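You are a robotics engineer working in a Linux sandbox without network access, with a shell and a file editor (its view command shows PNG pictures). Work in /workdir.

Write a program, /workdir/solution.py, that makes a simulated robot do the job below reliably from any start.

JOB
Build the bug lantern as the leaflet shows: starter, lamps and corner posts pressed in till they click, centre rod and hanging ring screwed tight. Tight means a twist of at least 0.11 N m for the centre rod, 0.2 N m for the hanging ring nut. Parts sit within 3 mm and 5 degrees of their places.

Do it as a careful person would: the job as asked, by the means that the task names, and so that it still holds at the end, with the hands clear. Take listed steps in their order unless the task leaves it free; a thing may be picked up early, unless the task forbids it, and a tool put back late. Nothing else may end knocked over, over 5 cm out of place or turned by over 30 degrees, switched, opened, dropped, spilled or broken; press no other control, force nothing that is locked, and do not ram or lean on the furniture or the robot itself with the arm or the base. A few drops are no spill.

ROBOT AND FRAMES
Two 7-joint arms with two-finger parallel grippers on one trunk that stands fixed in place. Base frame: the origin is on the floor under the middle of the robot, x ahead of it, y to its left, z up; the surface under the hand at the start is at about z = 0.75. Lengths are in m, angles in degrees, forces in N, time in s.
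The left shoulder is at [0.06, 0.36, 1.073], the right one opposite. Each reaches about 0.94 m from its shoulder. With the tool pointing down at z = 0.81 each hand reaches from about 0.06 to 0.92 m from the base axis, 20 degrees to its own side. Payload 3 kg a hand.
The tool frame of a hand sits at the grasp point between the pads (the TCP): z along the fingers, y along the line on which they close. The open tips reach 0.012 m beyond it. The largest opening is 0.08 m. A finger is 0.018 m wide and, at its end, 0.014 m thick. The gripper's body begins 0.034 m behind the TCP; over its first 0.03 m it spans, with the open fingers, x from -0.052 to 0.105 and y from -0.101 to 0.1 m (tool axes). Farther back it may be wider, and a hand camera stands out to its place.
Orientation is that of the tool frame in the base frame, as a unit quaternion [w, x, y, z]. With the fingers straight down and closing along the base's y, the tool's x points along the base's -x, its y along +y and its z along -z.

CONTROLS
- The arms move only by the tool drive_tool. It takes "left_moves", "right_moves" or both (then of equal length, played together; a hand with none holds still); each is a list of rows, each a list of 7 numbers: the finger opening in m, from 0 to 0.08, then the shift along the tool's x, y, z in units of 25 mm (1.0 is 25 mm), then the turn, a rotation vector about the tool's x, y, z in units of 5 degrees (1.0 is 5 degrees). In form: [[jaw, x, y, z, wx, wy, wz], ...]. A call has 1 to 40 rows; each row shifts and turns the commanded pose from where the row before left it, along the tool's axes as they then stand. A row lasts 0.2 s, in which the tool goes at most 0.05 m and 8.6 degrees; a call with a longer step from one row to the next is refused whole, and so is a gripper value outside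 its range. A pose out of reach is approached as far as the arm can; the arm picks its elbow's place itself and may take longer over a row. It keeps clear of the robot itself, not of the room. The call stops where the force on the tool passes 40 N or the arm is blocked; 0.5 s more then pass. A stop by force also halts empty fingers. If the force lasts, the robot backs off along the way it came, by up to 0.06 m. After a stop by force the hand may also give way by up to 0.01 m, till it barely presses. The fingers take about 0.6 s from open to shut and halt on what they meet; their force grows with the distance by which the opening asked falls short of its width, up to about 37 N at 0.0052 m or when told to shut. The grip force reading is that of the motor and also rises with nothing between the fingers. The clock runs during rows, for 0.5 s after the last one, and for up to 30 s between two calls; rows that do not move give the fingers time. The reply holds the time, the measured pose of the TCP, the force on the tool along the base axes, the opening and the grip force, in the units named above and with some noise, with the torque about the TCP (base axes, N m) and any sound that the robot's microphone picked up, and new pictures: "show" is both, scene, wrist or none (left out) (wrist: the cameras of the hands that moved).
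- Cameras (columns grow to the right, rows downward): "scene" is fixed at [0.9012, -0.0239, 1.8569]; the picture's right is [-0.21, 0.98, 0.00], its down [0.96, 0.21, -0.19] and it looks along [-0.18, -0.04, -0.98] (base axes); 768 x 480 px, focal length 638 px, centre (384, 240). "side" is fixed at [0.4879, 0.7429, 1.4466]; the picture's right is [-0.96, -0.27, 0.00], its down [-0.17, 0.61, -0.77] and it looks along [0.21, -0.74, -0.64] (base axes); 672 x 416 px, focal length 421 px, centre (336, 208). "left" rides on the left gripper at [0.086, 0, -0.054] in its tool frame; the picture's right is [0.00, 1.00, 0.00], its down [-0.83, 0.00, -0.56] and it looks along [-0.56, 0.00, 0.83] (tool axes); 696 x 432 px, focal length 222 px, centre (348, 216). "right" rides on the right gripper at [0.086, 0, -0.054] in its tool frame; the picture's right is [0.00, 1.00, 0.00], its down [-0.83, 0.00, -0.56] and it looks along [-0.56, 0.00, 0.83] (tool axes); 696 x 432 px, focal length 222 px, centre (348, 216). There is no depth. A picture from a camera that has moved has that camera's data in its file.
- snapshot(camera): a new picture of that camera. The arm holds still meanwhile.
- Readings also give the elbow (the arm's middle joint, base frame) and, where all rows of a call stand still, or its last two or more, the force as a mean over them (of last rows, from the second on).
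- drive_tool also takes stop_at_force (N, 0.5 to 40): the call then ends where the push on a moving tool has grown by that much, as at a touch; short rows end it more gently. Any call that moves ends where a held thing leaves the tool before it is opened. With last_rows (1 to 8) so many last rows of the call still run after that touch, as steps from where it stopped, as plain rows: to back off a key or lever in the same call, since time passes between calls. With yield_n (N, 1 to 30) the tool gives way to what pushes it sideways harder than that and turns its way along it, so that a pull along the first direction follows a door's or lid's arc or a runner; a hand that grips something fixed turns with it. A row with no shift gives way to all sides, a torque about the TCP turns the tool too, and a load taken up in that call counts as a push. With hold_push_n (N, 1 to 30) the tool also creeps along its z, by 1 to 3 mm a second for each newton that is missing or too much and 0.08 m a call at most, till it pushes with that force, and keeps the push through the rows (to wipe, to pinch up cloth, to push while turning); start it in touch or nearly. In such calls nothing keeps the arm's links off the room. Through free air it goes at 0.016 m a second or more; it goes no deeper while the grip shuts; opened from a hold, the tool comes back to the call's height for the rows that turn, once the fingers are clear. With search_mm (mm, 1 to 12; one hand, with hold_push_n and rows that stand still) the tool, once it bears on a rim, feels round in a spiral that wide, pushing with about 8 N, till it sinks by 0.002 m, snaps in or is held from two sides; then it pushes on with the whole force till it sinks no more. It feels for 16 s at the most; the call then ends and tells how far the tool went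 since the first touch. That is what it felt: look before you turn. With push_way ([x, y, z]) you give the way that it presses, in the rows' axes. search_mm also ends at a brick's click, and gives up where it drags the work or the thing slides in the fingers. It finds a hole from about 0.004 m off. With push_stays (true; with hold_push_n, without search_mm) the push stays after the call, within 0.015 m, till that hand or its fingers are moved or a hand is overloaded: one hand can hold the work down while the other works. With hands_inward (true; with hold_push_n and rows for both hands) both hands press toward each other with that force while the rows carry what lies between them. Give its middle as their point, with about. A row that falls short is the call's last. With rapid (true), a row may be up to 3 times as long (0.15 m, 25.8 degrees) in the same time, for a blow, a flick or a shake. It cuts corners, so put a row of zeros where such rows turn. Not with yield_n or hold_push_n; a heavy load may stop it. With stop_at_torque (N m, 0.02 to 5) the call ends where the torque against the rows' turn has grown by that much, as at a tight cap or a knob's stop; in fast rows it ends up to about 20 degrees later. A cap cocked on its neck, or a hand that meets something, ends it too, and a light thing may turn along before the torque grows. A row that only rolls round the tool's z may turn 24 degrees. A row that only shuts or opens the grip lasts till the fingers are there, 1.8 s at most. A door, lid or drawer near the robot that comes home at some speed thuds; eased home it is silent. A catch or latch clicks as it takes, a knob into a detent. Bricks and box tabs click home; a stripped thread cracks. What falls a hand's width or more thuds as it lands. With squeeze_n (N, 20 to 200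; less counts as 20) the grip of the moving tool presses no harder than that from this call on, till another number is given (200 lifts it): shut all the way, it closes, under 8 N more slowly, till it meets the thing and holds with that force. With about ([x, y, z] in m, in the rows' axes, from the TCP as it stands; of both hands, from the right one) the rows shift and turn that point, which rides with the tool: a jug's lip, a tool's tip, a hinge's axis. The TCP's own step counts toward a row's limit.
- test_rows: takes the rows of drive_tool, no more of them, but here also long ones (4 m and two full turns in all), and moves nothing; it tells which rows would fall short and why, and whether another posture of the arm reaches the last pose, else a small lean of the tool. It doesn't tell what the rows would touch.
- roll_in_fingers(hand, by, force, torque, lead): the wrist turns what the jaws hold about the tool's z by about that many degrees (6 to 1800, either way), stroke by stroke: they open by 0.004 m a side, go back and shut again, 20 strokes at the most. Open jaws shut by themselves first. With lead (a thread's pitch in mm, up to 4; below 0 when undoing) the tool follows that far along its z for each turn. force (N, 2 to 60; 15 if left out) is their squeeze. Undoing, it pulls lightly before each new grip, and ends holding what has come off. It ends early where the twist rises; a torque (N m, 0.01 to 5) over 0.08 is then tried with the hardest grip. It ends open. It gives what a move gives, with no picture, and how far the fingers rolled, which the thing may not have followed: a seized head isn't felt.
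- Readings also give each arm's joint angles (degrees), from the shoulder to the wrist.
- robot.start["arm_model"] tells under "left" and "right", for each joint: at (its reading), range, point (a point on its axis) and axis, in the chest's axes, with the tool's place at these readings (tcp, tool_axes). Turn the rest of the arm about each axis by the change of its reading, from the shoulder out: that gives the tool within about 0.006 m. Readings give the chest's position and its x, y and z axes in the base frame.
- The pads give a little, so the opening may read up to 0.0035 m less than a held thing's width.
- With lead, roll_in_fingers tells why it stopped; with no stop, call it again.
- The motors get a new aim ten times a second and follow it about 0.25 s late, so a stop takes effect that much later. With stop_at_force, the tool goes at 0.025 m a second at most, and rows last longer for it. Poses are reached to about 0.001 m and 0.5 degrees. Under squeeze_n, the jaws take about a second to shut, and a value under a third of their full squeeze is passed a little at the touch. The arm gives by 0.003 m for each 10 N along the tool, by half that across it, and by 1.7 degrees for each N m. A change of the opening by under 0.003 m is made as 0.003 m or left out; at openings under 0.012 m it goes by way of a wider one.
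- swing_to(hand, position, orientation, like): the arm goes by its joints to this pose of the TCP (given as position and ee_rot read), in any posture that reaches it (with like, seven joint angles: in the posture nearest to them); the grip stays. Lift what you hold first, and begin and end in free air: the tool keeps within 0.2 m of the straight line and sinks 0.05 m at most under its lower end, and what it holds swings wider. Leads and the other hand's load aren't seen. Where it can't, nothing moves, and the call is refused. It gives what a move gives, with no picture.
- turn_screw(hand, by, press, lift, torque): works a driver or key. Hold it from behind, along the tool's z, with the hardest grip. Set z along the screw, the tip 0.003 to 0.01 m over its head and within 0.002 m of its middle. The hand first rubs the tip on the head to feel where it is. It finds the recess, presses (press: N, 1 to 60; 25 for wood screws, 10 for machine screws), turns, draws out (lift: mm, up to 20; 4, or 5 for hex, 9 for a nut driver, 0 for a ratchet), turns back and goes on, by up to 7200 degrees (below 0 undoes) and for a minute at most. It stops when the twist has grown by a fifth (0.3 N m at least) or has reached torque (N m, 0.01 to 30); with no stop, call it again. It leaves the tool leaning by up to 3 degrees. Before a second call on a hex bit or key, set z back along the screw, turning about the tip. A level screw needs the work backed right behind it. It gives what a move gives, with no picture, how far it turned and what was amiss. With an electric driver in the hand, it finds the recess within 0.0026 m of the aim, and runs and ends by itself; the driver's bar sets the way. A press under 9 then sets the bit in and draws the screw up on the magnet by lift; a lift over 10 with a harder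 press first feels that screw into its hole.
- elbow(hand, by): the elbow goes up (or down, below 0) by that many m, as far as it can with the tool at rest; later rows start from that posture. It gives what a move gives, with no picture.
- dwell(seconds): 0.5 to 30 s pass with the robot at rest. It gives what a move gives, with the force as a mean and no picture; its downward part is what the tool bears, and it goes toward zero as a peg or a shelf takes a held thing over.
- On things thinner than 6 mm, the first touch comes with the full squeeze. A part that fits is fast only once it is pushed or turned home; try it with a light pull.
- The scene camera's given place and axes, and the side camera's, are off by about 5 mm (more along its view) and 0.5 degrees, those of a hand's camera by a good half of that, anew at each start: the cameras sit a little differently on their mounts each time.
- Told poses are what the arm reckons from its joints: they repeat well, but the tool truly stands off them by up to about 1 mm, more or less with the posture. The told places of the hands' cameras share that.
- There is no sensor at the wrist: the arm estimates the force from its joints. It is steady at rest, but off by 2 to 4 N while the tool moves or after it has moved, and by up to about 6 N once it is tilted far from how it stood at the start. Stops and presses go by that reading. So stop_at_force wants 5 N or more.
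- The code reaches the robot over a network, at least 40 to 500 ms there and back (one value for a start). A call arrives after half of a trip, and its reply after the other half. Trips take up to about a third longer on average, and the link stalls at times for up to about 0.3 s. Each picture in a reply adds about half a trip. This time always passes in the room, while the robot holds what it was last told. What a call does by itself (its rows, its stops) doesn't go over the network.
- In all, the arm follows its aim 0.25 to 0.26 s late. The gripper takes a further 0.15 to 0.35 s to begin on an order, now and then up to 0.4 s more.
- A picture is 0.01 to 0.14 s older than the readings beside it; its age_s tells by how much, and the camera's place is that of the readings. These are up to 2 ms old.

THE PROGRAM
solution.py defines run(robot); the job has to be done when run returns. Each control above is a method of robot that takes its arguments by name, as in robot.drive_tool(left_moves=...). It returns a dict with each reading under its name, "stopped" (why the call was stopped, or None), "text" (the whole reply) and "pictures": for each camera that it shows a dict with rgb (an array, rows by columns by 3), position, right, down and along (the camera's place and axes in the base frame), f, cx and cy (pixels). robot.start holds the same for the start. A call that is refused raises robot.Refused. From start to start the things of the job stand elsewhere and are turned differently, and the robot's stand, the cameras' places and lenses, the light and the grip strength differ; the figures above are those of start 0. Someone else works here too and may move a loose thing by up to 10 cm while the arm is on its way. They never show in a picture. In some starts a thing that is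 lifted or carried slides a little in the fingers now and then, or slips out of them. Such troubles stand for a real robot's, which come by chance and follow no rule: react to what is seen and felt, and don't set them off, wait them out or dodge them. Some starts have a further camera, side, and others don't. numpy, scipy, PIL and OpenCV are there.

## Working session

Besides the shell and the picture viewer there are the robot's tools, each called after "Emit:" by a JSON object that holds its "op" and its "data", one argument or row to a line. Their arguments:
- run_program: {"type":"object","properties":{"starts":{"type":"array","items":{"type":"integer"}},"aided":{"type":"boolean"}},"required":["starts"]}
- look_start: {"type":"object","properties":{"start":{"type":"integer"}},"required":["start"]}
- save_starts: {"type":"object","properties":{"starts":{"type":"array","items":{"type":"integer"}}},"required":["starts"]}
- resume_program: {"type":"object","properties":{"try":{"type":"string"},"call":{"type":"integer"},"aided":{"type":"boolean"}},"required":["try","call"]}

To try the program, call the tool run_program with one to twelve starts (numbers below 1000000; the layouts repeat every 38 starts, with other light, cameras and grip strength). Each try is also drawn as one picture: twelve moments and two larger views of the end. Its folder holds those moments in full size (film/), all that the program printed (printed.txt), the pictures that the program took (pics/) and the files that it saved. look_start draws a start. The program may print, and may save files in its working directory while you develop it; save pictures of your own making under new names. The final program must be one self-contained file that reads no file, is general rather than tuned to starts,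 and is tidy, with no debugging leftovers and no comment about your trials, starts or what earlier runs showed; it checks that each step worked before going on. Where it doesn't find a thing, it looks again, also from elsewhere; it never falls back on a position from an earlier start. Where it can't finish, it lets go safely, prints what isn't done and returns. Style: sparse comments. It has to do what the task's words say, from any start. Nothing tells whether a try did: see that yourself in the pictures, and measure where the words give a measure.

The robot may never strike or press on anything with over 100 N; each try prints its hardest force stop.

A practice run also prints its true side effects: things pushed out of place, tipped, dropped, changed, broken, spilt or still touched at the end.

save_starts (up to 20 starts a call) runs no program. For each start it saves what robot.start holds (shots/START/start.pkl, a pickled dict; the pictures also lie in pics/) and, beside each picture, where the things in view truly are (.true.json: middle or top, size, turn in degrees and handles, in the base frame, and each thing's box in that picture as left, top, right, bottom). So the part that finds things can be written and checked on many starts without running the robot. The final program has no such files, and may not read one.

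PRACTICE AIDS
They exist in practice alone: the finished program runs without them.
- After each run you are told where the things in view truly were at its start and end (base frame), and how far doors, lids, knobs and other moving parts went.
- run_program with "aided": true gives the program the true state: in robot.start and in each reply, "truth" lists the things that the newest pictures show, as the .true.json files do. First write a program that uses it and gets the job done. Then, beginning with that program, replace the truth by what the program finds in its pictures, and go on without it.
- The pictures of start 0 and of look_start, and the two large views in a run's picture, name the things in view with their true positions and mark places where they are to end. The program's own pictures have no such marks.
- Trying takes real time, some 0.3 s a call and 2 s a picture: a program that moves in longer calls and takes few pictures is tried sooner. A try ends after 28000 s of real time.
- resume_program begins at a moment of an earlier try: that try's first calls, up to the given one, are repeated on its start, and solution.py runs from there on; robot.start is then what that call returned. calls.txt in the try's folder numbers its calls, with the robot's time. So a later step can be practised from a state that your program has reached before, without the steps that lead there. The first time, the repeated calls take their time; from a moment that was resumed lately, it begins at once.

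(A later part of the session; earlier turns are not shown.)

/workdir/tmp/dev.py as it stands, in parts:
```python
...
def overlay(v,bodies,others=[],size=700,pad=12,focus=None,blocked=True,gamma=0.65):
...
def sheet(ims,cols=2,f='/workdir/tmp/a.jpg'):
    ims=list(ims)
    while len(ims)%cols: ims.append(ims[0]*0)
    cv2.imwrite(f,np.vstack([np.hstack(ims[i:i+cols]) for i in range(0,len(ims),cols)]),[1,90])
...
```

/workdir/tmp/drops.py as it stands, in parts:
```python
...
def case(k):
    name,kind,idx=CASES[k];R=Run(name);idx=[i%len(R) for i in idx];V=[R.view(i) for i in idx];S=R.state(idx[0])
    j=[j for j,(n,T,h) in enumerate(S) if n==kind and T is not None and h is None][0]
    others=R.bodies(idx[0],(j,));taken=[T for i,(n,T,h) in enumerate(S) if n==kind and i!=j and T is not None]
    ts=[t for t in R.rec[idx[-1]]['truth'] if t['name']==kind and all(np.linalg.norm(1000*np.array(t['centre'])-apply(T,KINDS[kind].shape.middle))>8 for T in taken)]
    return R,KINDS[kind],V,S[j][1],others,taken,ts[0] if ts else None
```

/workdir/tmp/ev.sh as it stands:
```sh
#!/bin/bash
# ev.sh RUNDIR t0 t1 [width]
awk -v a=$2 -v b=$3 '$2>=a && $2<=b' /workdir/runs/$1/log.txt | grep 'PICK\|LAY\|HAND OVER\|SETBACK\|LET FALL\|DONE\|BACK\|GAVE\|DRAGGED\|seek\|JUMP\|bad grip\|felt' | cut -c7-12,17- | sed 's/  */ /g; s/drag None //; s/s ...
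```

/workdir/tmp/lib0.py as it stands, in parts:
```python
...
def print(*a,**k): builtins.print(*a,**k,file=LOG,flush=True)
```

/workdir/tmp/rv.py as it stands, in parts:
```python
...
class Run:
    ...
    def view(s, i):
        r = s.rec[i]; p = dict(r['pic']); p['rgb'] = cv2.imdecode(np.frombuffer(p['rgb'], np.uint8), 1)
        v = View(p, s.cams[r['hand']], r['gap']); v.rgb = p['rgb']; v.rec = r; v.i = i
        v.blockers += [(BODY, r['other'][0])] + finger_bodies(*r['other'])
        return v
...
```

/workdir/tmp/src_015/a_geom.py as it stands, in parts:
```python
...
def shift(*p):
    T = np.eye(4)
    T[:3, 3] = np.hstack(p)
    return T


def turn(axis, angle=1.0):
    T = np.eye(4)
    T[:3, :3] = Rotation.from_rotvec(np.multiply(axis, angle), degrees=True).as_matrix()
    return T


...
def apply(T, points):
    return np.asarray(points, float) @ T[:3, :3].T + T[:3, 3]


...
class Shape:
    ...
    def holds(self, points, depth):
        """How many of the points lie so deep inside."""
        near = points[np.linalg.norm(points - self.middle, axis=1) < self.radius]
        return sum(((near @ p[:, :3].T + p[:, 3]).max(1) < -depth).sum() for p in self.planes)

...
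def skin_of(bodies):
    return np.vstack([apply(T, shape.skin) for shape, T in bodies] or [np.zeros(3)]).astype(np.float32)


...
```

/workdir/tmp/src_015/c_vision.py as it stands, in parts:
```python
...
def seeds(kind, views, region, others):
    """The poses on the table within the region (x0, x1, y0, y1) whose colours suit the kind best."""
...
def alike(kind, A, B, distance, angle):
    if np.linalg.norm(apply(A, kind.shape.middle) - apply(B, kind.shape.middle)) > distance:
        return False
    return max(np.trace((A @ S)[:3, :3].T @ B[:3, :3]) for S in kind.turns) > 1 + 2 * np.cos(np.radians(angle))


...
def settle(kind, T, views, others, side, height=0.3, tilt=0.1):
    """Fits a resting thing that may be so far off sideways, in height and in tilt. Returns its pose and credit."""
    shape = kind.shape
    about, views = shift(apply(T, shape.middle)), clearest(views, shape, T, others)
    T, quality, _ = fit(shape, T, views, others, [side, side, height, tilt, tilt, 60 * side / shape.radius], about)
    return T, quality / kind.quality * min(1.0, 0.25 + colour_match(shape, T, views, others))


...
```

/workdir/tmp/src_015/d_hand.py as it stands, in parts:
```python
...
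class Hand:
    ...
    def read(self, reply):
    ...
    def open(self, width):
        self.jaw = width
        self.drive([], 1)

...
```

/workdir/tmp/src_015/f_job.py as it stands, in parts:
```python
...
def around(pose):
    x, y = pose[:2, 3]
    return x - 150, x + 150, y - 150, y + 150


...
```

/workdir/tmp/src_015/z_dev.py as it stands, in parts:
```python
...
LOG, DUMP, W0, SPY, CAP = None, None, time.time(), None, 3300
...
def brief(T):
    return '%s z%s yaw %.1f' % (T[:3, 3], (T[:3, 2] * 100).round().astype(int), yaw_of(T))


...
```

View /workdir/tmp/a.jpg

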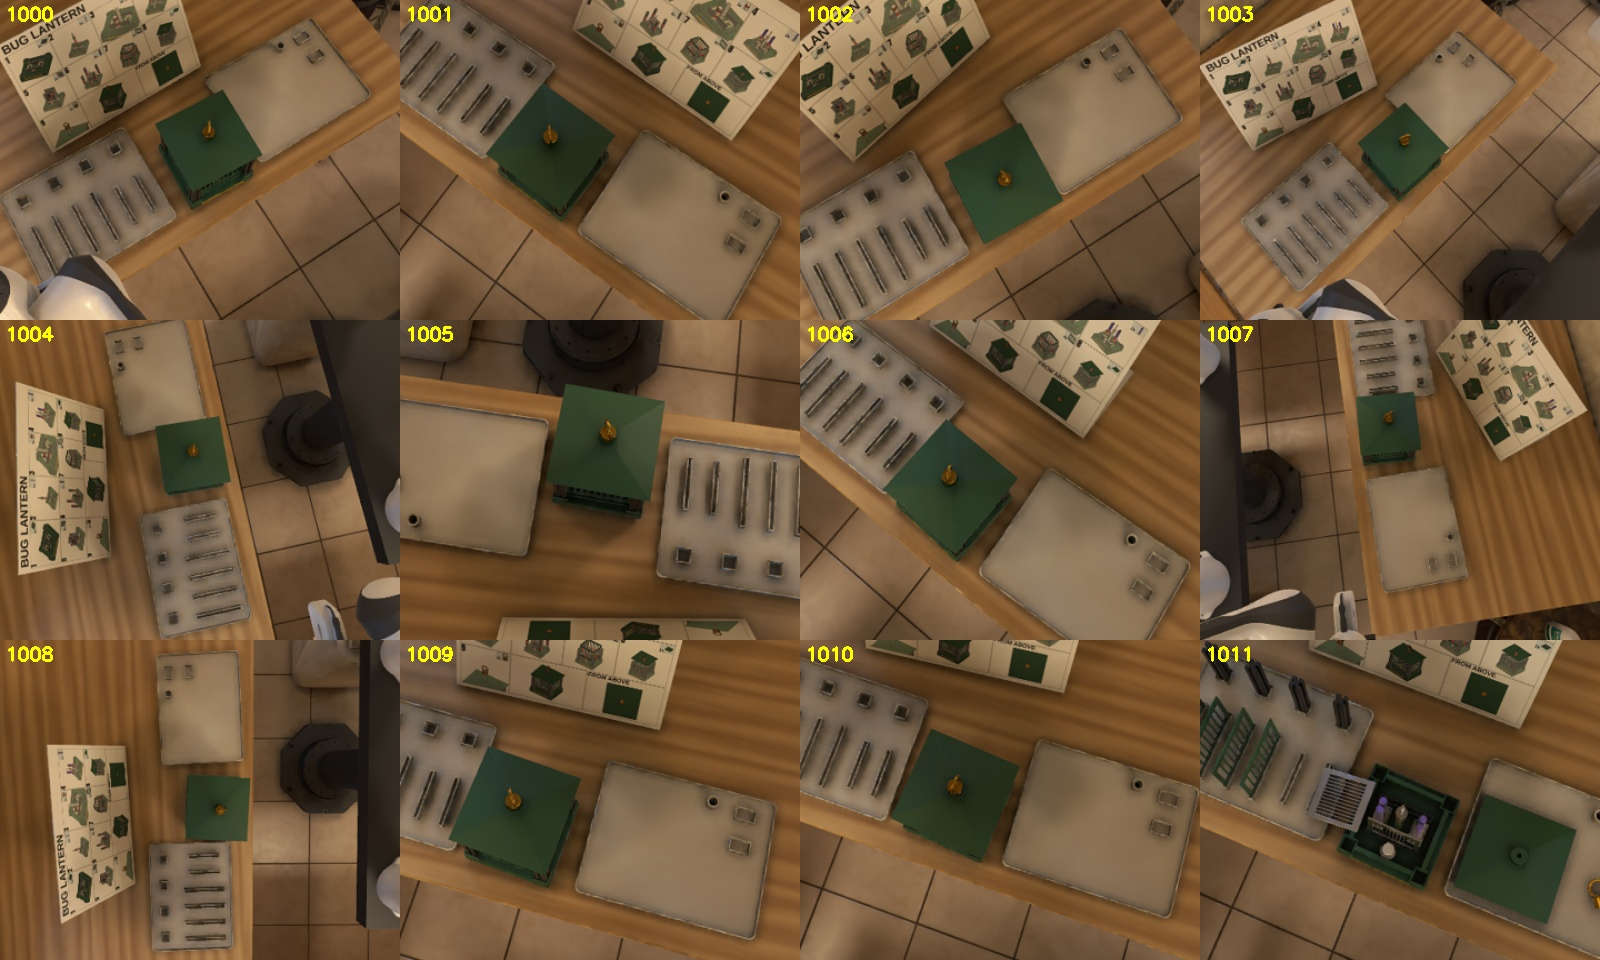

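```bash
cd /workdir/tmp; awk '$2>=840 && $2<=1040' ../runs/015_start1011/log.txt | grep -v '   #' | cut -c7-12,17-150 | sed 's/  */ /g' | head -60 | tr '\n' ';' | cut -c1-2500; echo; cat t75.py drops.py | cut -c1-220; cat t60.py
```

```text
 846 PLACE wire grid right [ 0. 29. 30.] early 7 cost 8.3 lean 30 room 1.4 [ 7. 36. 16. 102. 32. 37. -94.]; 848 SETBACK: the right hand stopped in row 3 (right hand): the held thing left the tool; the commanded pose is now the measured one; 863 view 72 left; 866 view 73 left; 872 view 74 left; 880 view 75 left; 880 seek wire grid 0.86 [613.6 41.2 752.6] z[96 9 26] yaw 96.8 ; 880 refit wire grid 0.94 [613.7 40.9 752.8] z[96 9 28] yaw 96.5 ; 880 PICK wire grid left spot(16,96,w3) at [16. 0. 96.] along [-50. 0. -87.] x [-87. 0. 50.] skew 0 drag None cost 11.1 lean 30 [14.; 916 view 76 left; 916 refit rack 1.17 [710.3 230.4 749.4] z[ 0 0 100] yaw -0.0 ; 916 showing wire grid 1.26 ; 924 PLACE wire grid left [ -0. -29. 30.] early 7 cost 8.6 lean 30 room 1.4 [ 17. 35. 17. 104. 33. 32. 91.]; 936 view 77 left; 936 view 78 right; 936 refit base 0.97 [659.7 -51.5 749. ] z[ 0 0 100] yaw -91.8 ; 936 watcher [-1.8 -0.3 -0.4 -0. 0. -0.1] 1.12; 936 sight0 0.78 [0.9 0. 1.6 0.1 0. 0.1] ; 936 sight1 0.79 [0.7 0.1 2.1 0.1 0.4 0.1] ; 936 line up [ -0.4 1.3 -23.5] 0.5; 941 lowered -1.0; 944 view 79 left; 944 view 80 right; 944 showing wire grid 1.10 ; 944 DONE wire grid; 944 PICK wire grid left spot(-6.71429,0,w3) at [ 6.7 -0. 95. ] along [ 0. 0. -100.] x [100. 0. 0.] skew 0 drag None cost 116.3 ; 958 view 81 left; 958 refit wire grid 0.80 [608.6 40.8 762.8] z[99 5 11] yaw 92.7 ; 958 SETBACK: the wire grid lies otherwise than it seemed to; 962 PICK wire grid left spot(0,0,w3) at [ 0. 0. 95.] along [ 0. -0. -100.] x [100. 0. 0.] skew 0 drag None cost 115.7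 SCOOP open; 969 view 82 left; 969 refit wire grid 0.89 [608.8 38.7 765.2] z[100 6 8] yaw 91.9 ; 978 bad grip 53.44584017101022 53.0; 986 view 83 left; 990 view 84 left; 995 view 85 left; 1004 view 86 left; 1004 seek wire grid 0.70 [659.6 91.8 770.7] z[ 4 -97 23] yaw 0.2 ; 1004 seek wire grid 0.69 [621. 42.7 760.1] z[100 7 -5] yaw 94.1 ; 1004 seek wire grid 0.75 [720.8 48.7 755.3] z[-100 -6 3] yaw -86.4 ; 1004 refit wire grid 0.83 [621.2 43.3 757.5] z[100 4 -3] yaw -87.3 ; 1004 SETBACK: the jaws missed the wire grid; 1037 SETBACK: there is no way to take the wire grid;

__name__='x'
exec(open('/workdir/tmp/t54.py').read())
exec(open('/workdir/tmp/drops.py').read())
exec(open('/workdir/src/z_dev.py').read());LOG=sys.stdout
def plan(J,part):
    t0=time.process_time()
    try: p,h,g=J.choose_pick([part])
    except Setback as e: print('   ',e,'%.1fs'%(time.process_time()-t0));return
    T=g.at(part.pose);print('   ',h.name,grip_text(g),'spare %.0f'%g.spare,'tool z',(100*T[:3,2]).round(),'%.1fs'%(time.process_time()-t0))
    if g.drag: return g
    h.pose=T;J.take(h,part,g,T);t0=time.process_time()
    pl,=J.placings(h,part,[h.grip],J.base)
    if pl: print('    direct',pl.cost)
    else:
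        m=J.meeting(h);print('    meeting',m and (grip_text(m[0]),brief(m[1])),'%.1fs'%(time.process_time()-t0))
    return g
for k in map(int,sys.argv[1:]):
    R,kind,V,T0,others,taken,t=case(k)
    R,i,J=job_at(CASES[k][0],V[0].rec['t']);J.middle=(J.rack.pose[1,3]+J.tray.pose[1,3])/2
    part=[p for p in J.all(kind.name) if p.holder is None and p.known][0];part.fallen=True
    print(CASES[k],J.seek(part,V,around(T0)),part.holder and part.holder.kind.name,brief(part.pose),t['centre'])
    for p in J.all(kind.name):
        if p is not part and p.holder is J.rack and kind.name=='corner post': p.place=None
    plan(J,part)
exec(open('/workdir/tmp/rv.py').read())
CASES=[('013_start6','centre rod',[17,18,19,20]),('013_start9','centre rod',[17,18,19,20]),('013_start5','centre rod',[17,18,19,20]),('012_start78','centre rod',[17,18]),
('013_start4','corner post',[-5,-4,-3,-1]),('013_start5','corner post',[-5,-4,-3,-1]),('013_start11','corner post',[38,39]),('013_start10','guard panel',[-5,-4,-3,-1]),('012_start113','guard panel',[102,103]),
('013_start0','wire grid',[-5,-4,-3,-1]),('013_start2','wire grid',[-5,-4,-3,-1]),('013_start0','centre rod',[17,18,19,20]),('013_start6','guard panel',[-5,-4,-3,-1])]
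def case(k):
    name,kind,idx=CASES[k];R=Run(name);idx=[i%len(R) for i in idx];V=[R.view(i) for i in idx];S=R.state(idx[0])
    j=[j for j,(n,T,h) in enumerate(S) if n==kind and T is not None and h is None][0]
    others=R.bodies(idx[0],(j,));taken=[T for i,(n,T,h) in enumerate(S) if n==kind and i!=j and T is not None]
    ts=[t for t in R.rec[idx[-1]]['truth'] if t['name']==kind and all(np.linalg.norm(1000*np.array(t['centre'])-apply(T,KINDS[kind].shape.middle))>8 for T in taken)]
    return R,KINDS[kind],V,S[j][1],others,taken,ts[0] if ts else None
exec(open('/workdir/tmp/rv.py').read())
ims=[];RS={}
for a in sys.argv[1:]:
    if 'start' in a: R=RS.get(a) or RS.setdefault(a,Run(a)); name=a; continue
    if a[0]=='t': i=min(range(len(R)),key=lambda k:abs(R.rec[k]['t']-float(a[1:])))
    else: i=int(a)%len(R)
    v=R.view(i); im=raw(v)[:330,60:636].copy(); cv2.putText(im,'%s %d t=%.0f'%(name[4:],i,v.rec['t']),(5,20),0,0.6,(0,255,255),2); ims.append(im)
sheet(ims)
```

```bash
cd /workdir/tmp; OMP_NUM_THREADS=1 python3 t60.py 015_start1011 72 73 74 75 81 82
```

```text
(no output)
```

View /workdir/tmp/a.jpg

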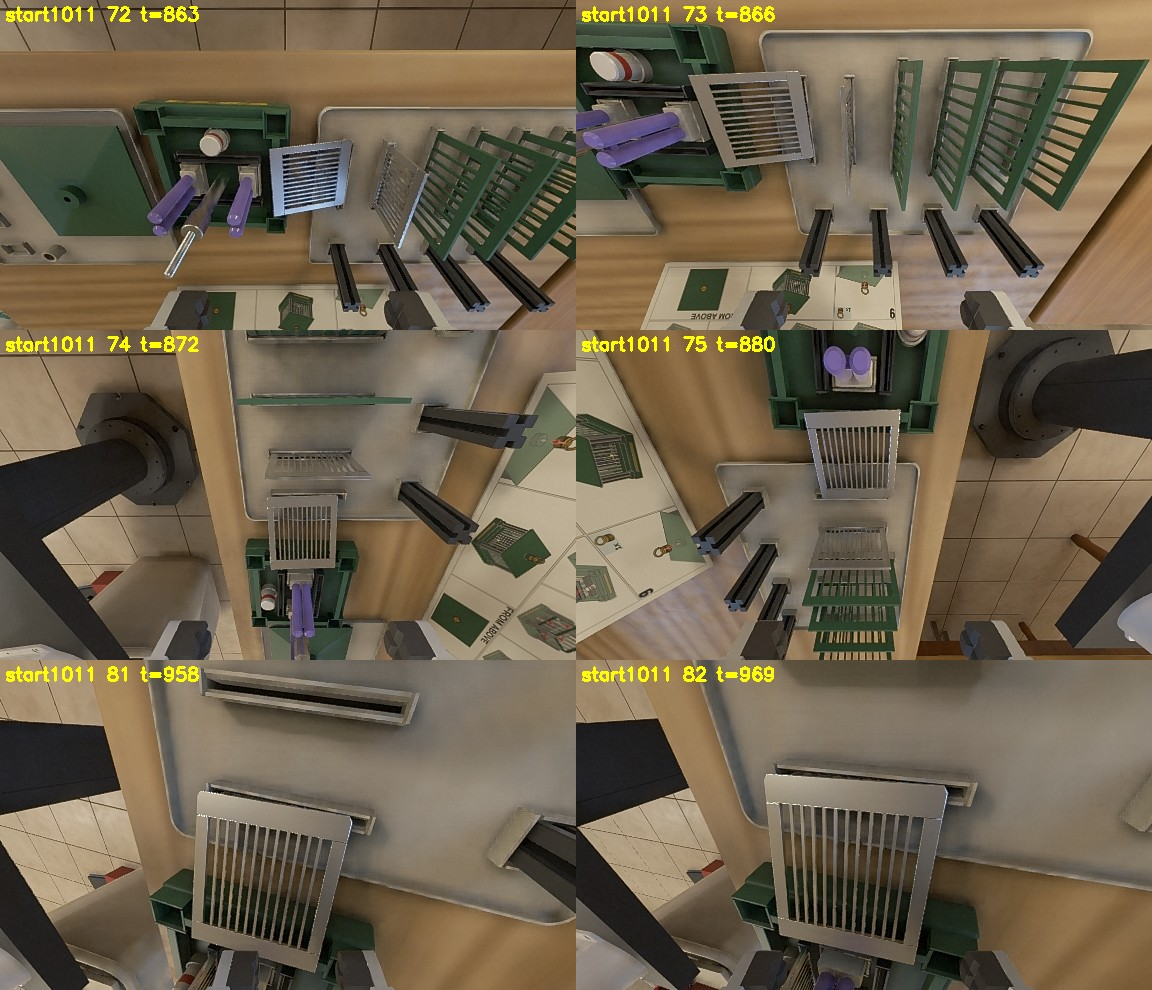

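```bash
cd /workdir/tmp; python3 - <<'E'
s=open('drops.py').read()
s=s.replace("('013_start6','guard panel',[-5,-4,-3,-1])]","('013_start6','guard panel',[-5,-4,-3,-1]),\n('015_start1011','wire grid',[72,73,74,75]),('015_start1011','wire grid',[83,84,85,86])]")
open('drops.py','w').write(s)
E
cat > t92.py <<'E'
__name__='x'
exec(open('/workdir/tmp/t54.py').read())
exec(open('/workdir/tmp/drops.py').read())
exec(open('/workdir/src/z_dev.py').read());LOG=sys.stdout
R,kind,V,T0,others,taken,t=case(13)
K=kind.fallen
T=shift(662,58,784)@turn(Z,1)@turn(X,72)@shift(0,0,-50)
for s in [(5,6,6),(3,3,3),(1.5,1.5,1.5)]:
    T,c=settle(K,T,V,others,*s);print(brief(T),c,[round(settle(K,T,[v],others,.5)[1],2) for v in V],K.shape.holds(apply(inv(T),skin_of(others)),2.5))
S=seeds(K,V,around(T0),others)
print(len(S))
for k,P in enumerate(S[:400]):
    if alike(K,P,T,25,25): print(k,brief(P),apply(P,K.shape.middle))
print('first');
for P in S[:12]: print(brief(P),apply(P,K.shape.middle))
sheet([overlay(v,[(GRID,T)],others,600) for v in [V[1],V[3],R.view(81),R.view(82)]])
E
OMP_NUM_THREADS=1 python3 t92.py 2>&1 | head -40; grep -h 'seek wire\|seek guard' ../runs/014*/log.txt | cut -c17-170 | head -30
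```

```text
Traceback (most recent call last):
  File "/workdir/tmp/t92.py", line 5, in <module>
    R,kind,V,T0,others,taken,t=case(13)
                               ~~~~^^^^
  File "<string>", line 10, in case
TypeError: 'NoneType' object is not iterable
   seek wire grid 0.98 [718.1 203.2 754.4] z[  0   8 100] yaw -0.0 ERR [-0.  -0.   0.2] tilt 4.3/4 yaw -0.0/0.0
   seek wire grid 0.65 [713.9 151.3 758.3] z[11  5 99] yaw -3.0 ERR [ 3.3 -0.4 -4. ] tilt 6.7/12 yaw -3.0/0.0
   seek wire grid 0.66 [715.3 158.3 757.4] z[ 9 -4 99] yaw -0.6 ERR [ 3.9  2.3 -4.8] tilt 5.8/12 yaw -0.6/0.0
   seek wire grid 0.88 [705.7 153.8 762.8] z[20  0 98] yaw -0.5 ERR [-0.3 -0.1 -0.2] tilt 11.6/12 yaw -0.5/0.0
   seek guard panel 0.81 [718.5 355.  848.6] z[  1  44 -90] yaw 178.5 ERR [ 0.1 -0.1  1. ] tilt 153.8/27 yaw 178.5/-1.0
   seek guard panel 0.74 [718.7 354.4 848.2] z[  1  45 -89] yaw 178.7 ERR [ 0.3 -0.3  0.7] tilt 153.3/27 yaw 178.7/-1.0
   seek guard panel 0.80 [718.6 355.  848.6] z[  1  44 -90] yaw 178.4 ERR [ 0.1 -0.2  0.9] tilt 153.9/27 yaw 178.4/-1.0
   seek guard panel 0.99 [668.6 457.2 752.9] z[  0  -4 100] yaw -0.4 ERR [-0.2 -0.9 -1.2] tilt 2.3/3 yaw -0.4/0.0
   seek wire grid 0.71 [681.8 375.5 754.9] z[  -2 -100    1] yaw -0.9 ERR [  5.   31.5 -45.4] tilt 89.2/20 yaw -0.9/0.0
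   seek wire grid 0.71 [649.3 319.8 758.5] z[100   2  -7] yaw 91.4 ERR [ 23.2  26.9 -46.1] tilt 94.1/20 yaw 91.4/0.0
   seek wire grid 0.70 [676.2 295.5 743.8] z[  1 -99  11] yaw 0.7 ERR [  0.6 -48.2 -51.7] tilt 83.6/20 yaw 0.7/0.0
   seek guard panel 0.45 [672.5 310.3 753.2] z[  0   7 100] yaw -0.4 ERR [ 0.3 -0.1 -0.9] tilt 4.0/4 yaw -0.4/0.0
   seek guard panel 0.47 [672.5 310.3 753.2] z[  0   7 100] yaw -0.6 ERR [ 0.3 -0.1 -1. ] tilt 4.0/4 yaw -0.6/0.0
   seek guard panel 0.36 [672.1 310.3 753.8] z[  0   7 100] yaw -0.5 ERR [ 0.4 -0.  -0.3] tilt 4.1/4 yaw -0.5/0.0
   seek guard panel 1.10 [ 658.9 -182.3  764.5] z[  1 100  -2] yaw 179.5 ERR [ -59.6 -183.3  -82.6] tilt 91.2/0 yaw 179.5/-89.0
   seek guard panel 0.77 [653.7 347.4 754.4] z[  0 -25  97] yaw 178.7 ERR [-0.2  0.3 -0.3] tilt 14.6/14 yaw 178.7/-1.0
   seek guard panel 0.75 [653.8 321.2 855.1] z[  0  25 -97] yaw 178.8 ERR [-0.2  0.3 -0.2] tilt 165.4/14 yaw 178.8/-1.0
   seek guard panel 0.75 [653.8 321.3 855. ] z[  0  25 -97] yaw 178.8 ERR [-0.2  0.4 -0.3] tilt 165.4/14 yaw 178.8/-1.0
```

View /workdir/tmp/a.jpg

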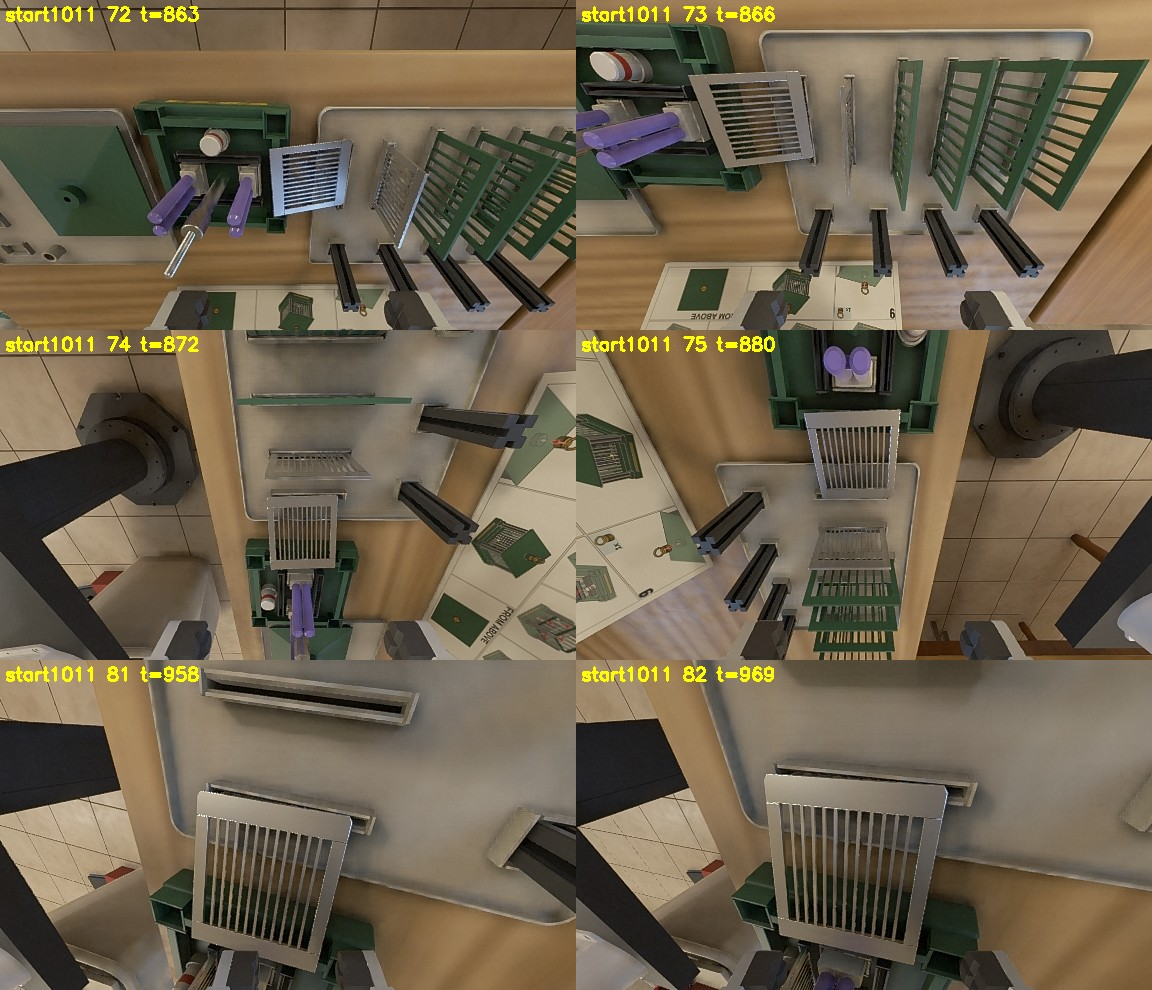

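```bash
cd /workdir/tmp; sed -i "s/R.rec\[idx\[-1\]\]\['truth'\] if/R.rec[idx[-1]]['truth'] or [] if/" drops.py; OMP_NUM_THREADS=1 python3 t92.py 2>&1 | head -40; for r in 014_start13 014_start3 014_start0 014_start18; do echo $r; grep -B5 'seek wire\|seek guard' ../runs/$r/log.txt | grep 'view\|seek' | awk '/view/{printf "%s ",$5} /seek/{print $2,$5,$6,$7}'; done
```

```text
[660.2 106.3 771.5] z[  3 -96  26] yaw 1.7 1.289018621807402 [np.float64(0.6), np.float64(1.48), np.float64(1.46), np.float64(1.41)] 0
[660.2 106.3 771.5] z[  3 -96  26] yaw 1.6 1.273621026774804 [np.float64(0.6), np.float64(1.48), np.float64(1.45), np.float64(1.41)] 0
[660.2 106.3 771.6] z[  3 -97  26] yaw 1.7 1.2932887437261038 [np.float64(0.59), np.float64(1.48), np.float64(1.46), np.float64(1.41)] 0
523
7 [665.6  -4.1 790.9] z[  0  93 -37] yaw -180.0 [665.6  42.3 772.1]
8 [673.6   1.6 790.9] z[-16  91 -37] yaw -170.0 [665.6  47.3 772.1]
15 [657.5  -3.4 790.9] z[ 16  91 -37] yaw 170.0 [665.6  42.3 772.1]
22 [655.6  -7.  786.8] z[  0  98 -17] yaw -180.0 [655.6  42.3 778.2]
29 [665.6  92.3 769.5] z[   0 -100    0] yaw 0.0 [665.6  42.3 769.5]
30 [674.3  -7.  769.5] z[-17  98   0] yaw -170.0 [665.6  42.3 769.5]
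40 [663.1  -7.7 769.5] z[  0 100   0] yaw -180.0 [663.1  42.3 769.5]
62 [659.4  94.  769.5] z[ 17 -98   0] yaw 10.0 [668.1  44.8 769.5]
85 [669.1  -6.2 786.8] z[-17  97 -17] yaw -170.0 [660.6  42.3 778.2]
89 [681.4   6.2 790.9] z[-32  87 -37] yaw -160.0 [665.6  49.8 772.1]
95 [682.7  -2.2 769.5] z[-34  94   0] yaw -160.0 [665.6  44.8 769.5]
109 [644.7  -1.3 790.9] z[ 32  87 -37] yaw 160.0 [660.6  42.3 772.1]
126 [655.6  -5.2 775.7] z[  0 100   0] yaw -180.0 [655.6  44.8 775.7]
128 [674.3  94.  775.7] z[-17 -98   0] yaw -10.0 [665.6  44.8 775.7]
131 [668.1  94.8 775.7] z[   0 -100    0] yaw 0.0 [668.1  44.8 775.7]
142 [644.5  -6.2 786.8] z[ 17  97 -17] yaw 170.0 [653.1  42.3 778.2]
161 [666.9  94.  775.7] z[ 17 -98   0] yaw 10.0 [675.6  44.8 775.7]
176 [671.8  91.5 769.5] z[-17 -98   0] yaw -10.0 [663.1  42.3 769.5]
179 [654.4  -7.  769.5] z[17 98  0] yaw 170.0 [663.1  42.3 769.5]
188 [676.8  -4.5 775.7] z[-17  98   0] yaw -170.0 [668.1  44.8 775.7]
207 [651.   91.8 769.5] z[ 34 -94   0] yaw 20.0 [668.1  44.8 769.5]
240 [646.2   6.  770.8] z[ 34  93 -17] yaw 160.0 [663.1  52.3 762.2]
273 [679.9  -1.5 786.8] z[-34  93 -17] yaw -160.0 [663.1  44.8 778.2]
357 [639.4  -4.5 775.7] z[17 98  0] yaw 170.0 [648.1  44.8 775.7]
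first
[668.1  92.3 759.7] z[   0 -100    0] yaw 0.0 [668.1  42.3 759.7]
[658.1 158.2 810.6] z[  0 -82 -57] yaw 0.0 [658.1 117.3 781.9]
[663.1  29.  831.7] z[  0  62 -79] yaw -180.0 [663.1  59.8 792.3]
[660.2  29.5 831.7] z[ 11  61 -79] yaw 170.0 [665.6  59.8 792.3]
[658.1 168.6 790.9] z[  0 -93 -37] yaw 0.0 [658.1 122.3 772.1]
[658.1 138.1 831.7] z[  0 -62 -79] yaw 0.0 [658.1 107.3 792.3]
[635.6 168.6 790.9] z[  0 -93 -37] yaw 0.0 [635.6 122.3 772.1]
[665.6  -4.1 790.9] z[  0  93 -37] yaw -180.0 [665.6  42.3 772.1]
[673.6   1.6 790.9] z[-16  91 -37] yaw -170.0 [665.6  47.3 772.1]
[663.1 -10.2 753.5] z[  0 100   0] yaw -180.0 [663.1  39.8 753.5]
[648.5 157.6 810.6] z[ 14 -81 -57] yaw 10.0 [655.6 117.3 781.9]
014_start13
57 58 59 706 wire grid 0.98
62 63 64 758 wire grid 0.65
758 wire grid 0.66
758 wire grid 0.88
115 116 117 1228 guard panel 0.81
1228 guard panel 0.74
1228 guard panel 0.80
014_start3
68 69 70 654 wire grid 0.71
654 wire grid 0.71
654 wire grid 0.70
155 156 157 1352 guard panel 0.45
1352 guard panel 0.47
1352 guard panel 0.36
162 163 1414 guard panel 1.10
166 167 168 1476 guard panel 0.77
1476 guard panel 0.75
1476 guard panel 0.75
014_start0
014_start18
116 117 118 1095 guard panel 0.99
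```

```bash
cd /workdir; echo 1004; tmp/ev.sh 015_start1004 375 640 150; tmp/ev.sh 015_start1004 1150 1330 150; awk '$2>=1186 && $2<=1200' runs/015_start1004/log.txt | cut -c7-12,17- | sed 's/  */ /g' | cut -c1-200; echo 1003; awk '$2>=350 && $2<=400' runs/015_start1003/log.txt | grep -v '   #' | cut -c7-12,17- | sed 's/  */ /g' | cut -c1-120; grep 'starter' runs/015_start1003/log.txt | head -3 | cut -c7-120
```

```text
1004
 386 SETBACK: the right hand stopped in row 4 (right hand): the held thing left the tool; the commanded pose is now the measured one
 414 seek lamp 0.66 [744.5 -290.2 785.8] z[82 57 -6] yaw 166.7 
 414 seek lamp 0.63 [744.5 -290.3 786 ] z[82 57 -6] yaw 164.4 
 414 seek lamp 0.71 [738.8 -286.8 795.4] z[82 55 -18] yaw 123.0 
 414 PICK lamp right spot(0,12,w17.6) at [0 0 12] along [0 -97 26] x [0 -26 -97] cost 53.7 lean 8 [2 46 5 95 8 36 -35]
 477 seek lamp 0.68 [743.3 -287.2 784.7] z[80 60 1] yaw 126.8 
 500 bad grip 0 0.0
 522 seek lamp 1.14 [758.1 -287.8 768.8] z[82 57 0] yaw 125.9 
 522 SETBACK: the jaws missed the lamp
 529 PICK lamp right spot(0,76,w27) at [-13.3 0 75.5] along [80 0 -60] x [-60 0 -80] cost 31.4 lean 39 [-4 79 19 45 26 45 95]
 544 LAY lamp [667.1 -288.7 754 ] z[0 0 100] yaw 120.0
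 591 seek lamp 1.12 [667.5 -290.5 755.4] z[0 0 100] yaw 124.1 
 591 PICK lamp right spot(0,91,w27) at [0 0 91] along [0 0 -100] x [100 0 0] cost 5.0 lean 0 [6 29 0 114 0 37 62]
 626 DONE lamp
 626 PICK lamp right spot(0,42,w27) at [-13.3 2.4 41.9] along [97 0 26] x [26 0 -97] cost 58.2 lean 18 [-2 54 10 84 15 36 -42]
 1176 DONE roof
 1176 PICK hanging ring right spot(0,23.4,w46.8) at [-2 0 23.4] along [100 0 0] x [0 100 0] cost 60.1 lean 1 [9 48 0 94 0 37 -50]
 1196 SETBACK: the right hand stopped in row 1 (right hand): the force on the tool passed its limit at 40 N (the readings are from after the stop); th
 1198 PICK hanging ring right spot(0,23.4,w46.8) at [-2.3 0.4 23.4] along [97 -26 0] x [26 97 0] cost 56.8 lean 5 [7 47 2 96 3 34 -54]
 1216 LAY hanging ring [685.8 -216.2 766.1] z[1 100 -1] yaw -177.1
 1246 seek hanging ring 1.21 [685.4 -216.8 764.6] z[1 100 -1] yaw -172.8 
 1246 PICK hanging ring right spot(0,11,w24) at [-4.1 0.5 10.9] along [70 -8 -71] x [-70 8 -71] cost 28.1 lean 46 [36 56 -15 84 -31 67 -46]
 1254 SETBACK: the hanging ring lies otherwise than it seemed to
 1256 PICK hanging ring right spot(0,11,w24) at [-7.7 0.7 11.5] along [70 -7 -71] x [-70 7 -71] cost 29.8 lean 42 [34 53 -14 87 -29 63 -47]
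 1267 LAY hanging ring [703.6 -210.1 758.7] z[27 -28 92] yaw -39.5
 1318 seek hanging ring 1.32 [701.7 -210.1 753 ] z[0 0 100] yaw 175.0 
 1318 PICK hanging ring right spot(0,45,w4.4) at [0 0 45] along [0 0 -100] x [0 100 0] cost 4.7 lean 0 [13 41 0 101 0 38 -72]
 1188 #540 r drive 19 [ 734.4 -247.4 823.8] q [ 40 49 -36 94 36 48 -70] F [-1.3, 0.7, 0.3] T [-0.1, 0.02, 0.01] gap 79.6/0 {'right_mean force': [-0.46, 0.94, 0.16]}
 1188 view 128 right
 1188 refit hanging ring 1.15 [ 754.1 -257.6 765.3] z[-86 51 -1] yaw -118.3 
 1188 #542 test every row is in reach
 1190 #543 r drive 1 [ 734.4 -247.3 824. ] q [ 40 49 -36 94 35 48 -70] F [-1.3, 0.6, 0.3] T [-0.1, 0.01, 0.01] gap 58.7/0 {'right_mean force': [-1.32, 0.62, 0.29]}
 1192 #544 r drive 2 [ 734.1 -245.7 812.2] q [ 42 55 -39 86 28 57 -63] F [2.2, 0.9, 0.3] T [-0.09, 0.41, 0.18] gap 58.7/0 
 1194 #545 r drive 2 {'stop_at_force': 8} [ 734.1 -245.3 767.4] q [ 40 59 -36 85 29 54 -62] F [-0.1, 1.9, 4.8] T [0.04, 0.25, 0.19] gap 58.7/0 
 1196 #546 r drive 1 [ 734.4 -245. 767.4] q [ 39 59 -36 84 29 54 -62] F [2.1, 0.4, 2.8] T [-0.1, 0.32, 0.06] gap 46.8/38 stopped in row 1 (right hand): the force on the tool passed its limit at 40 N (
 1196 SETBACK: the right hand stopped in row 1 (right hand): the force on the tool passed its limit at 40 N (the readings are from after the stop); the commanded pose is now the measured one
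 1197 #547 l drive 2 [639.2 330.4 948.8] q [ 22 17 -28 118 47 57 -120] F [-1.1, -0.3, 0.1] T [-0.08, -0.24, 0.1] gap 79.9/0 {'left_mean force': [-1.07, -0.25, 0.03], 'stops so far': '1, the hardest at
 1198 #548 r drive 2 [ 734.5 -245. 767.4] q [ 39 59 -36 84 29 54 -62] F [1.8, 0.6, 1.3] T [-0.06, 0.39, 0.06] gap 46.8/38 {'right_mean force': [1.76, 0.53, 1.33], 'stops so far': '1, the hardest at 40
 1198 PICK hanging ring right spot(0,23.4,w46.8) at [-2.3 0.4 23.4] along [ 97. -26. 0.] x [26. 97. 0.] skew 0 drag None cost 56.8 lean 5 [ 7. 47. 2. 96. 3. 34. -54.]
1003
 352 view 27 right
 355 view 28 right
 360 view 29 right
 360 refit starter 0.27 [ 584.5 -294.6 753.5] z[ 0 0 100] yaw -80.0 
 360 seek starter 0.61 [ 720.5 -259. 763.6] z[-82 58 1] yaw -165.6 
 360 refit starter 0.51 [ 720.1 -258.5 764.6] z[-84 54 0] yaw -31.0 
 360 SETBACK: the starter had moved
 369 PICK starter right spot(0,12,w-8) at [-26.8 -0.8 12.4] along [ 71. 61. -35.] x [-71. 61. -35.] skew 0 drag [-49. -4
 377 view 30 right
 383 view 31 right
 386 view 32 right
 392 view 33 right
 392 refit starter 0.54 [ 720.2 -259.2 764.5] z[-84 55 0] yaw 143.0 
 392 seek starter 1.31 [ 604.7 -242.5 752.9] z[ -1 -1 100] yaw 98.8 
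 392 refit starter 1.28 [ 604.7 -242.8 753.6] z[ 0 0 100] yaw 97.8 
 392 SETBACK: the starter had moved
 396 PICK starter right spot(0,31,w20.8) at [-0. 0. 31.] along [-15. 9. -98.] x [-85. 49. 17.] skew 0 drag None cost 7.2
 400 view 34 right
 400 refit starter 1.36 [ 604.4 -243.1 753.3] z[ 0 0 100] yaw 96.3 
   33   50   seek starter 1.32 [ 612.6 -295.8  752.4] z[  0  -1 100] yaw -92.4 
   33   50   refit starter 1.27 [ 612.5 -295.3  753.5] z[  0   0 100] yaw -93.8 
  340   64 PICK starter right spot(0,31,w20.8) at [ 0.  0. 31.] along [ 17.  -0. -98.] x [98.  0. 17.] skew 0 drag
```

```bash
cd /workdir; grep -h 'SETBACK.*\(had moved\|not where\)' -H runs/01[0-5]*/log.txt | awk '{print $1,$3,$7,$8,$9}' | sed 's/runs.//; s/.log.txt://' | tr '\n' ';'; echo; grep -H 'JUMP bug' runs/01[0-5]*/log.txt | sed 's/  */ /g; s/runs.//; s/.log.txt://' | cut -c1-150 | head; echo; grep -H 'left the tool' runs/01[0-25]*/log.txt | grep SETBACK | awk '{print $1,$3,$12}' | sed 's/runs.//; s/.log.txt://' | while read r t row; do echo "$r $t row $row $(awk -v t=$t '$2<=t && /PICK/{p=$5" "$6" "$7" "$8} END{print p}' runs/$r/log.txt)"; done
```

```text
010_start305 175 base had moved;010_start305 816 lamp had moved;010_start305 1690 hanging ring had;010_start326 1457 base had moved;010_start326 1520 hanging ring had;010_start326 1547 hanging ring had;010_start326 1582 hanging ring had;010_start326 1645 hanging ring had;010_start332 885 lamp had moved;011_start42 1207 hanging ring had;011_start45 1112 roof had moved;011_start51 228 base had moved;011_start51 1467 hanging ring had;011_start53 2158 roof had moved;011_start53 2276 hanging ring had;011_start59 1631 roof had moved;011_start59 1736 hanging ring had;011_start59 1839 hanging ring had;011_start59 1852 hanging ring had;011_start66 1056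 hanging ring had;011_start67 389 base had moved;011_start67 553 base had moved;011_start67 708 base had moved;011_start67 728 starter had moved;011_start67 1838 hanging ring had;011_start67 1906 hanging ring had;011_start68 1382 hanging ring had;011_start68 1393 hanging ring had;011_start71 1444 hanging ring had;011_start71 1456 hanging ring had;011_start71 1467 hanging ring had;011_start71 1481 hanging ring had;011_start76 320 base had moved;011_start77 1308 hanging ring had;011_start77 1321 hanging ring had;011_start77 1332 hanging ring had;011_start77 1371 hanging ring had;012_start101 1455 roof was not;012_start103 673 base had moved;012_start110 326 starter had moved;012_start110 999 roof had moved;012_start110 1059 hanging ring had;012_start113 413 base had moved;012_start113 1548 guard panel was;012_start113 1685 guard panel was;012_start78 186 centre rod had;012_start78 214 centre rod had;012_start78 238 centre rod had;012_start78 268 centre rod had;012_start78 290 centre rod had;012_start78 480 centre rod had;012_start78 570 centre rod had;012_start78 604 centre rod had;012_start78 629 centre rod had;012_start78 653 centre rod had;012_start85 969 roof had moved;014_start0 924 lamp had moved;014_start1 540 lamp had moved;014_start15 468 starter had moved;014_start2 212 starter had moved;014_start9 248 centre rod had;015_start1000 970 roof had moved;015_start1003 360 starter had moved;015_start1003 392 starter had moved;015_start1011 85 base had moved;
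011_start67 1161 375 109 JUMP bug lantern base [687. 102. 774.] -106.0 0 nearest before [699. 106. 773.]
011_start67 1823 674 120 JUMP bug lantern base [676. 99. 773.] -142.0 0 nearest before [687. 102. 774.]
011_start76 1059 312 96 JUMP bug lantern base [662. -7. 775.] -105.0 1 nearest before [659. 1. 773.]

010_start332 596 row 3 lamp right spot(0,92,w12.5) at
011_start40 517 row 4 lamp right spot(0,91,w27) at
011_start53 506 row 4 lamp right spot(0,91,w27) at
011_start53 795 row 4 lamp right spot(0,76,w27) at
011_start67 378 row 8 centre rod left spot(0,134,w5)
011_start67 698 row 8 centre rod left spot(0,134,w5)
011_start76 314 row 3 centre rod right spot(0,134,w5)
012_start113 886 row 4 guard panel left spot(37,100,w3)
012_start78 156 row 4 centre rod right spot(0,134,w5)
012_start78 323 row 5 centre rod right spot(0,134,w5)
015_start1004 386 row 4 lamp right spot(0,91,w27) at
015_start1007 397 row 4 lamp right spot(0,91,w27) at
015_start1007 1006 row 4 guard panel left spot(37,100,w3)
015_start1010 926 row 4 corner post left spot(0,104,w20)
015_start1011 439 row 3 lamp right spot(0,76,w27) at
015_start1011 848 row 3 wire grid right spot(-16,96,w3)
```

```bash
cd /workdir; for a in "012_start103 673" "012_start113 413" "011_start51 228" "010_start305 175" "015_start1011 85"; do set -- $a; echo "== $a"; awk -v t=$2 '$2>=t-45 && $2<=t+12' runs/$1/log.txt | grep 'PICK\|PLACE\|refit base\|seek base\|DONE' | cut -c7-12,17- | sed 's/  */ /g' | cut -c1-110 | tail -6; done; for a in "015_start1007 1000 1090" "015_start1010 920 1010" "015_start1007 390 520" "015_start1011 430 560"; do echo "== $a"; tmp/ev.sh $a 150; done
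```

```text
== 012_start103 673
 673 refit base 0.53 [657.2 0.5 749.8] z[ 0 0 100] yaw -91.2 ERR [ 0.2 0.4 -1.2] tilt 0.2/0 yaw -91.2/-91.0
 673 seek base 0.58 [657.5 0.9 750.4] z[ 0 -1 100] yaw 88.9 ERR [ 0.5 0.7 -0.6] tilt 0.5/0 yaw 88.9/-91.0
 673 refit base 0.55 [657.4 0.4 750.1] z[ 0 0 100] yaw 89.0 ERR [ 0.4 0.3 -0.9] tilt 0.1/0 yaw 89.0/-91.0
 680 PLACE corner post left [ 66. -66. 30.] early 0 cost 2.9 lean 0 room 12.0 [ 24. 44. 0. 82. 0. 55. -157.]
 681 refit base 0.60 [657.7 0.2 750.3] z[ 0 0 100] yaw 89.1 ERR [ 0.7 0.2 -0.7] tilt 0.1/0 yaw 89.1/-91.0
 681 seek base 0.57 [657.8 1.1 750.9] z[ 0 -1 100] yaw -91.6 ERR [ 0.9 0.9 -0.1] tilt 0.6/0 yaw -91.6/-91.0
== 012_start113 413
 395 refit base 0.82 [653. 49.6 749.1] z[ 0 0 100] yaw -92.9 ERR [-0.9 -0.5 -1.9] tilt 0.2/0 yaw -92.9/87.0
 410 PLACE starter right [ 0. -48. 30.] early 0 cost 5.9 lean 12 room 2.7 [ 38. 40. -1. 105. -1. 23. -169.]
 413 refit base 0.77 [653.1 49.5 748.9] z[ 0 0 100] yaw -92.8 ERR [-0.9 -0.6 -2.1] tilt 0.2/0 yaw -92.8/87.0
 413 seek base 0.87 [653.2 49.4 749.1] z[ 0 0 100] yaw 87.1 ERR [-0.7 -0.6 -1.9] tilt 0.1/0 yaw 87.1/87.0
 413 refit base 0.85 [653.3 49.3 749.4] z[ 0 0 100] yaw 87.1 ERR [-0.7 -0.7 -1.6] tilt 0.1/0 yaw 87.1/87.0
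 418 PLACE starter right [ 0. -48. 30.] early 0 cost 5.8 lean 12 room 2.1 [28. 64. 4. 56. 7. 67. 60.]
== 011_start51 228
 228 refit base 0.85 [702.9 -6.5 749.3] z[ 0 0 100] yaw 89.8 ERR [ 1. -0.5 -1.7] tilt 0.1/0 yaw 89.8/-90.0
 228 seek base 0.94 [703. -6.3 749.2] z[ 0 0 100] yaw -90.2 ERR [ 0.9 -0.3 -1.8] tilt 0.1/0 yaw -90.2/-90.0
 228 refit base 0.92 [703.1 -6.5 749.8] z[ 0 0 100] yaw -90.2 ERR [ 1.1 -0.5 -1.2] tilt 0.0/0 yaw -90.2/-90.0
 234 PICK centre rod right spot(0,134,w5) at [ 0. 0. 134.] along [ 0. 0. -100.] x [-50. 87. 0.] skew 0 drag No
 236 refit base 0.89 [703.2 -6.3 749.7] z[ 0 0 100] yaw -90.2 ERR [ 1.2 -0.3 -1.3] tilt 0.0/0 yaw -90.2/-90.0
 236 seek base 0.88 [703.1 -6.1 749.3] z[ 0 0 100] yaw -90.2 ERR [ 1.1 -0.2 -1.7] tilt 0.1/0 yaw -90.2/-90.0
== 010_start305 175
 161 refit base 0.20 [709.9 93.9 749.9] z[ 0 0 100] yaw -91.7 ERR [61.9 -8.1 -1.1] tilt 0.1/0 yaw -91.7/-91.0
 161 refit base 0.26 [703.7 96.8 750. ] z[ 0 0 100] yaw -94.2 ERR [55.7 -5.2 -1. ] tilt 0.1/0 yaw -94.2/-91.0
 175 seek base 1.18 [648.6 103.7 748.6] z[ -1 1 100] yaw -91.6 ERR [ 0.4 1.9 -2.4] tilt 0.7/0 yaw -91.6/-91.0
 175 refit base 1.15 [648.1 103.7 749.7] z[ 0 0 100] yaw -91.5 ERR [ 0.1 1.8 -1.3] tilt 0.0/0 yaw -91.5/-91.0
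 181 PICK centre rod right spot(0,134,w5) at [ 0. -0. 134.] along [ 0. 0. -100.] x [-87. 50. 0.] skew 0 cost 4
== 015_start1011 85
 85 refit base 0.19 [733.8 -47.8 749.9] z[ 0 0 100] yaw -84.2 
 85 seek base 1.04 [692.1 -64.8 749.4] z[ 0 -1 100] yaw -88.2 
 85 refit base 1.03 [692.1 -65. 749.6] z[ 0 0 100] yaw -88.3 
 92 PICK base left spot(28,46.5,w67) at [28. 0. 46.5] along [ -0. 0. -100.] x [-100. 0. -0.] skew 0 drag None 
 95 refit base 0.99 [692.1 -65.1 749.4] z[ 0 0 100] yaw -88.3 
== 015_start1007 1000 1090
 1006 SETBACK: the left hand stopped in row 4 (left hand): the held thing left the tool; the commanded pose is now the measured one
 1034 seek guard panel 0.97 [707.2 259.3 765.3] z[-20 0 98] yaw -0.3 
 1046 PICK guard panel left spot(37,100,w3) at [37 0 100] along [0 0 -100] x [-100 0 0] cost 5.6 lean 0 [4 33 0 105 0 42 5]
 1085 DONE guard panel
 1085 PICK guard panel left spot(-37,100,w3) at [-37 0 100] along [0 0 -100] x [-100 0 -0] cost 6.6 lean 0 [-5 23 0 122 0 35 -5]
== 015_start1010 920 1010
 926 SETBACK: the left hand stopped in row 4 (left hand): the held thing left the tool; the commanded pose is now the measured one
 946 seek corner post 1.39 [844.6 240.6 753.7] z[0 0 100] yaw 179.5 
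 953 PICK corner post left spot(0,104,w20) at [0 0 104] along [17 0 -98] x [-98 0 -17] cost 6.1 lean 10 [9 54 -1 69 -1 46 10]
 988 DONE corner post
 988 PICK guard panel left spot(-37,100,w3) at [-37 0 100] along [0 0 -100] x [-100 0 -0] cost 5.6 lean 0 [9 30 0 110 0 39 9]
== 015_start1007 390 520
 397 SETBACK: the right hand stopped in row 4 (right hand): the held thing left the tool; the commanded pose is now the measured one
 422 seek lamp 1.03 [704.8 -384.4 762.3] z[-59 -80 6] yaw -118.3 
 422 PICK lamp right spot(0,76,w27) at [-6.7 0.1 76.4] along [50 0 -87] x [-87 0 -50] cost 19.4 lean 57 [-50 47 35 115 71 33 34]
 437 SETBACK: the lamp lies otherwise than it seemed to
 440 PICK lamp right spot(0,91,w27) at [-6.4 -0.1 91.1] along [80 0 -60] x [-60 0 -80] cost 27.7 lean 36 [-41 41 28 118 49 22 61]
 455 LAY lamp [740.7 -334.9 754 ] z[0 0 100] yaw 100.0
 505 seek lamp 1.14 [741.3 -335.1 755.8] z[0 0 100] yaw 95.3 
 505 PICK lamp right spot(0,91,w27) at [0 0 91] along [0 0 -100] x [100 0 -0] cost 4.4 lean 0 [2 39 0 96 0 45 87]
== 015_start1011 430 560
 439 SETBACK: the right hand stopped in row 3 (right hand): the held thing left the tool; the commanded pose is now the measured one
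 469 seek lamp 1.24 [948.4 -401.1 759.1] z[-98 -21 -5] yaw 48.6 
 469 PICK lamp right spot(0,76,w27) at [-9.2 0 75.7] along [80 0 -60] x [-60 0 -80] cost 30.8 lean 39 [-21 68 21 77 -12 2 -200]
 501 LAY lamp [751.3 -377.1 754 ] z[0 0 100] yaw 100.0
 546 seek lamp 1.22 [752.3 -379 755.3] z[0 0 100] yaw 100.2 
 546 PICK lamp right spot(0,91,w27) at [0 0 91] along [0 0 -100] x [100 0 -0] cost 4.4 lean 0 [-2 41 0 92 0 47 78]
```

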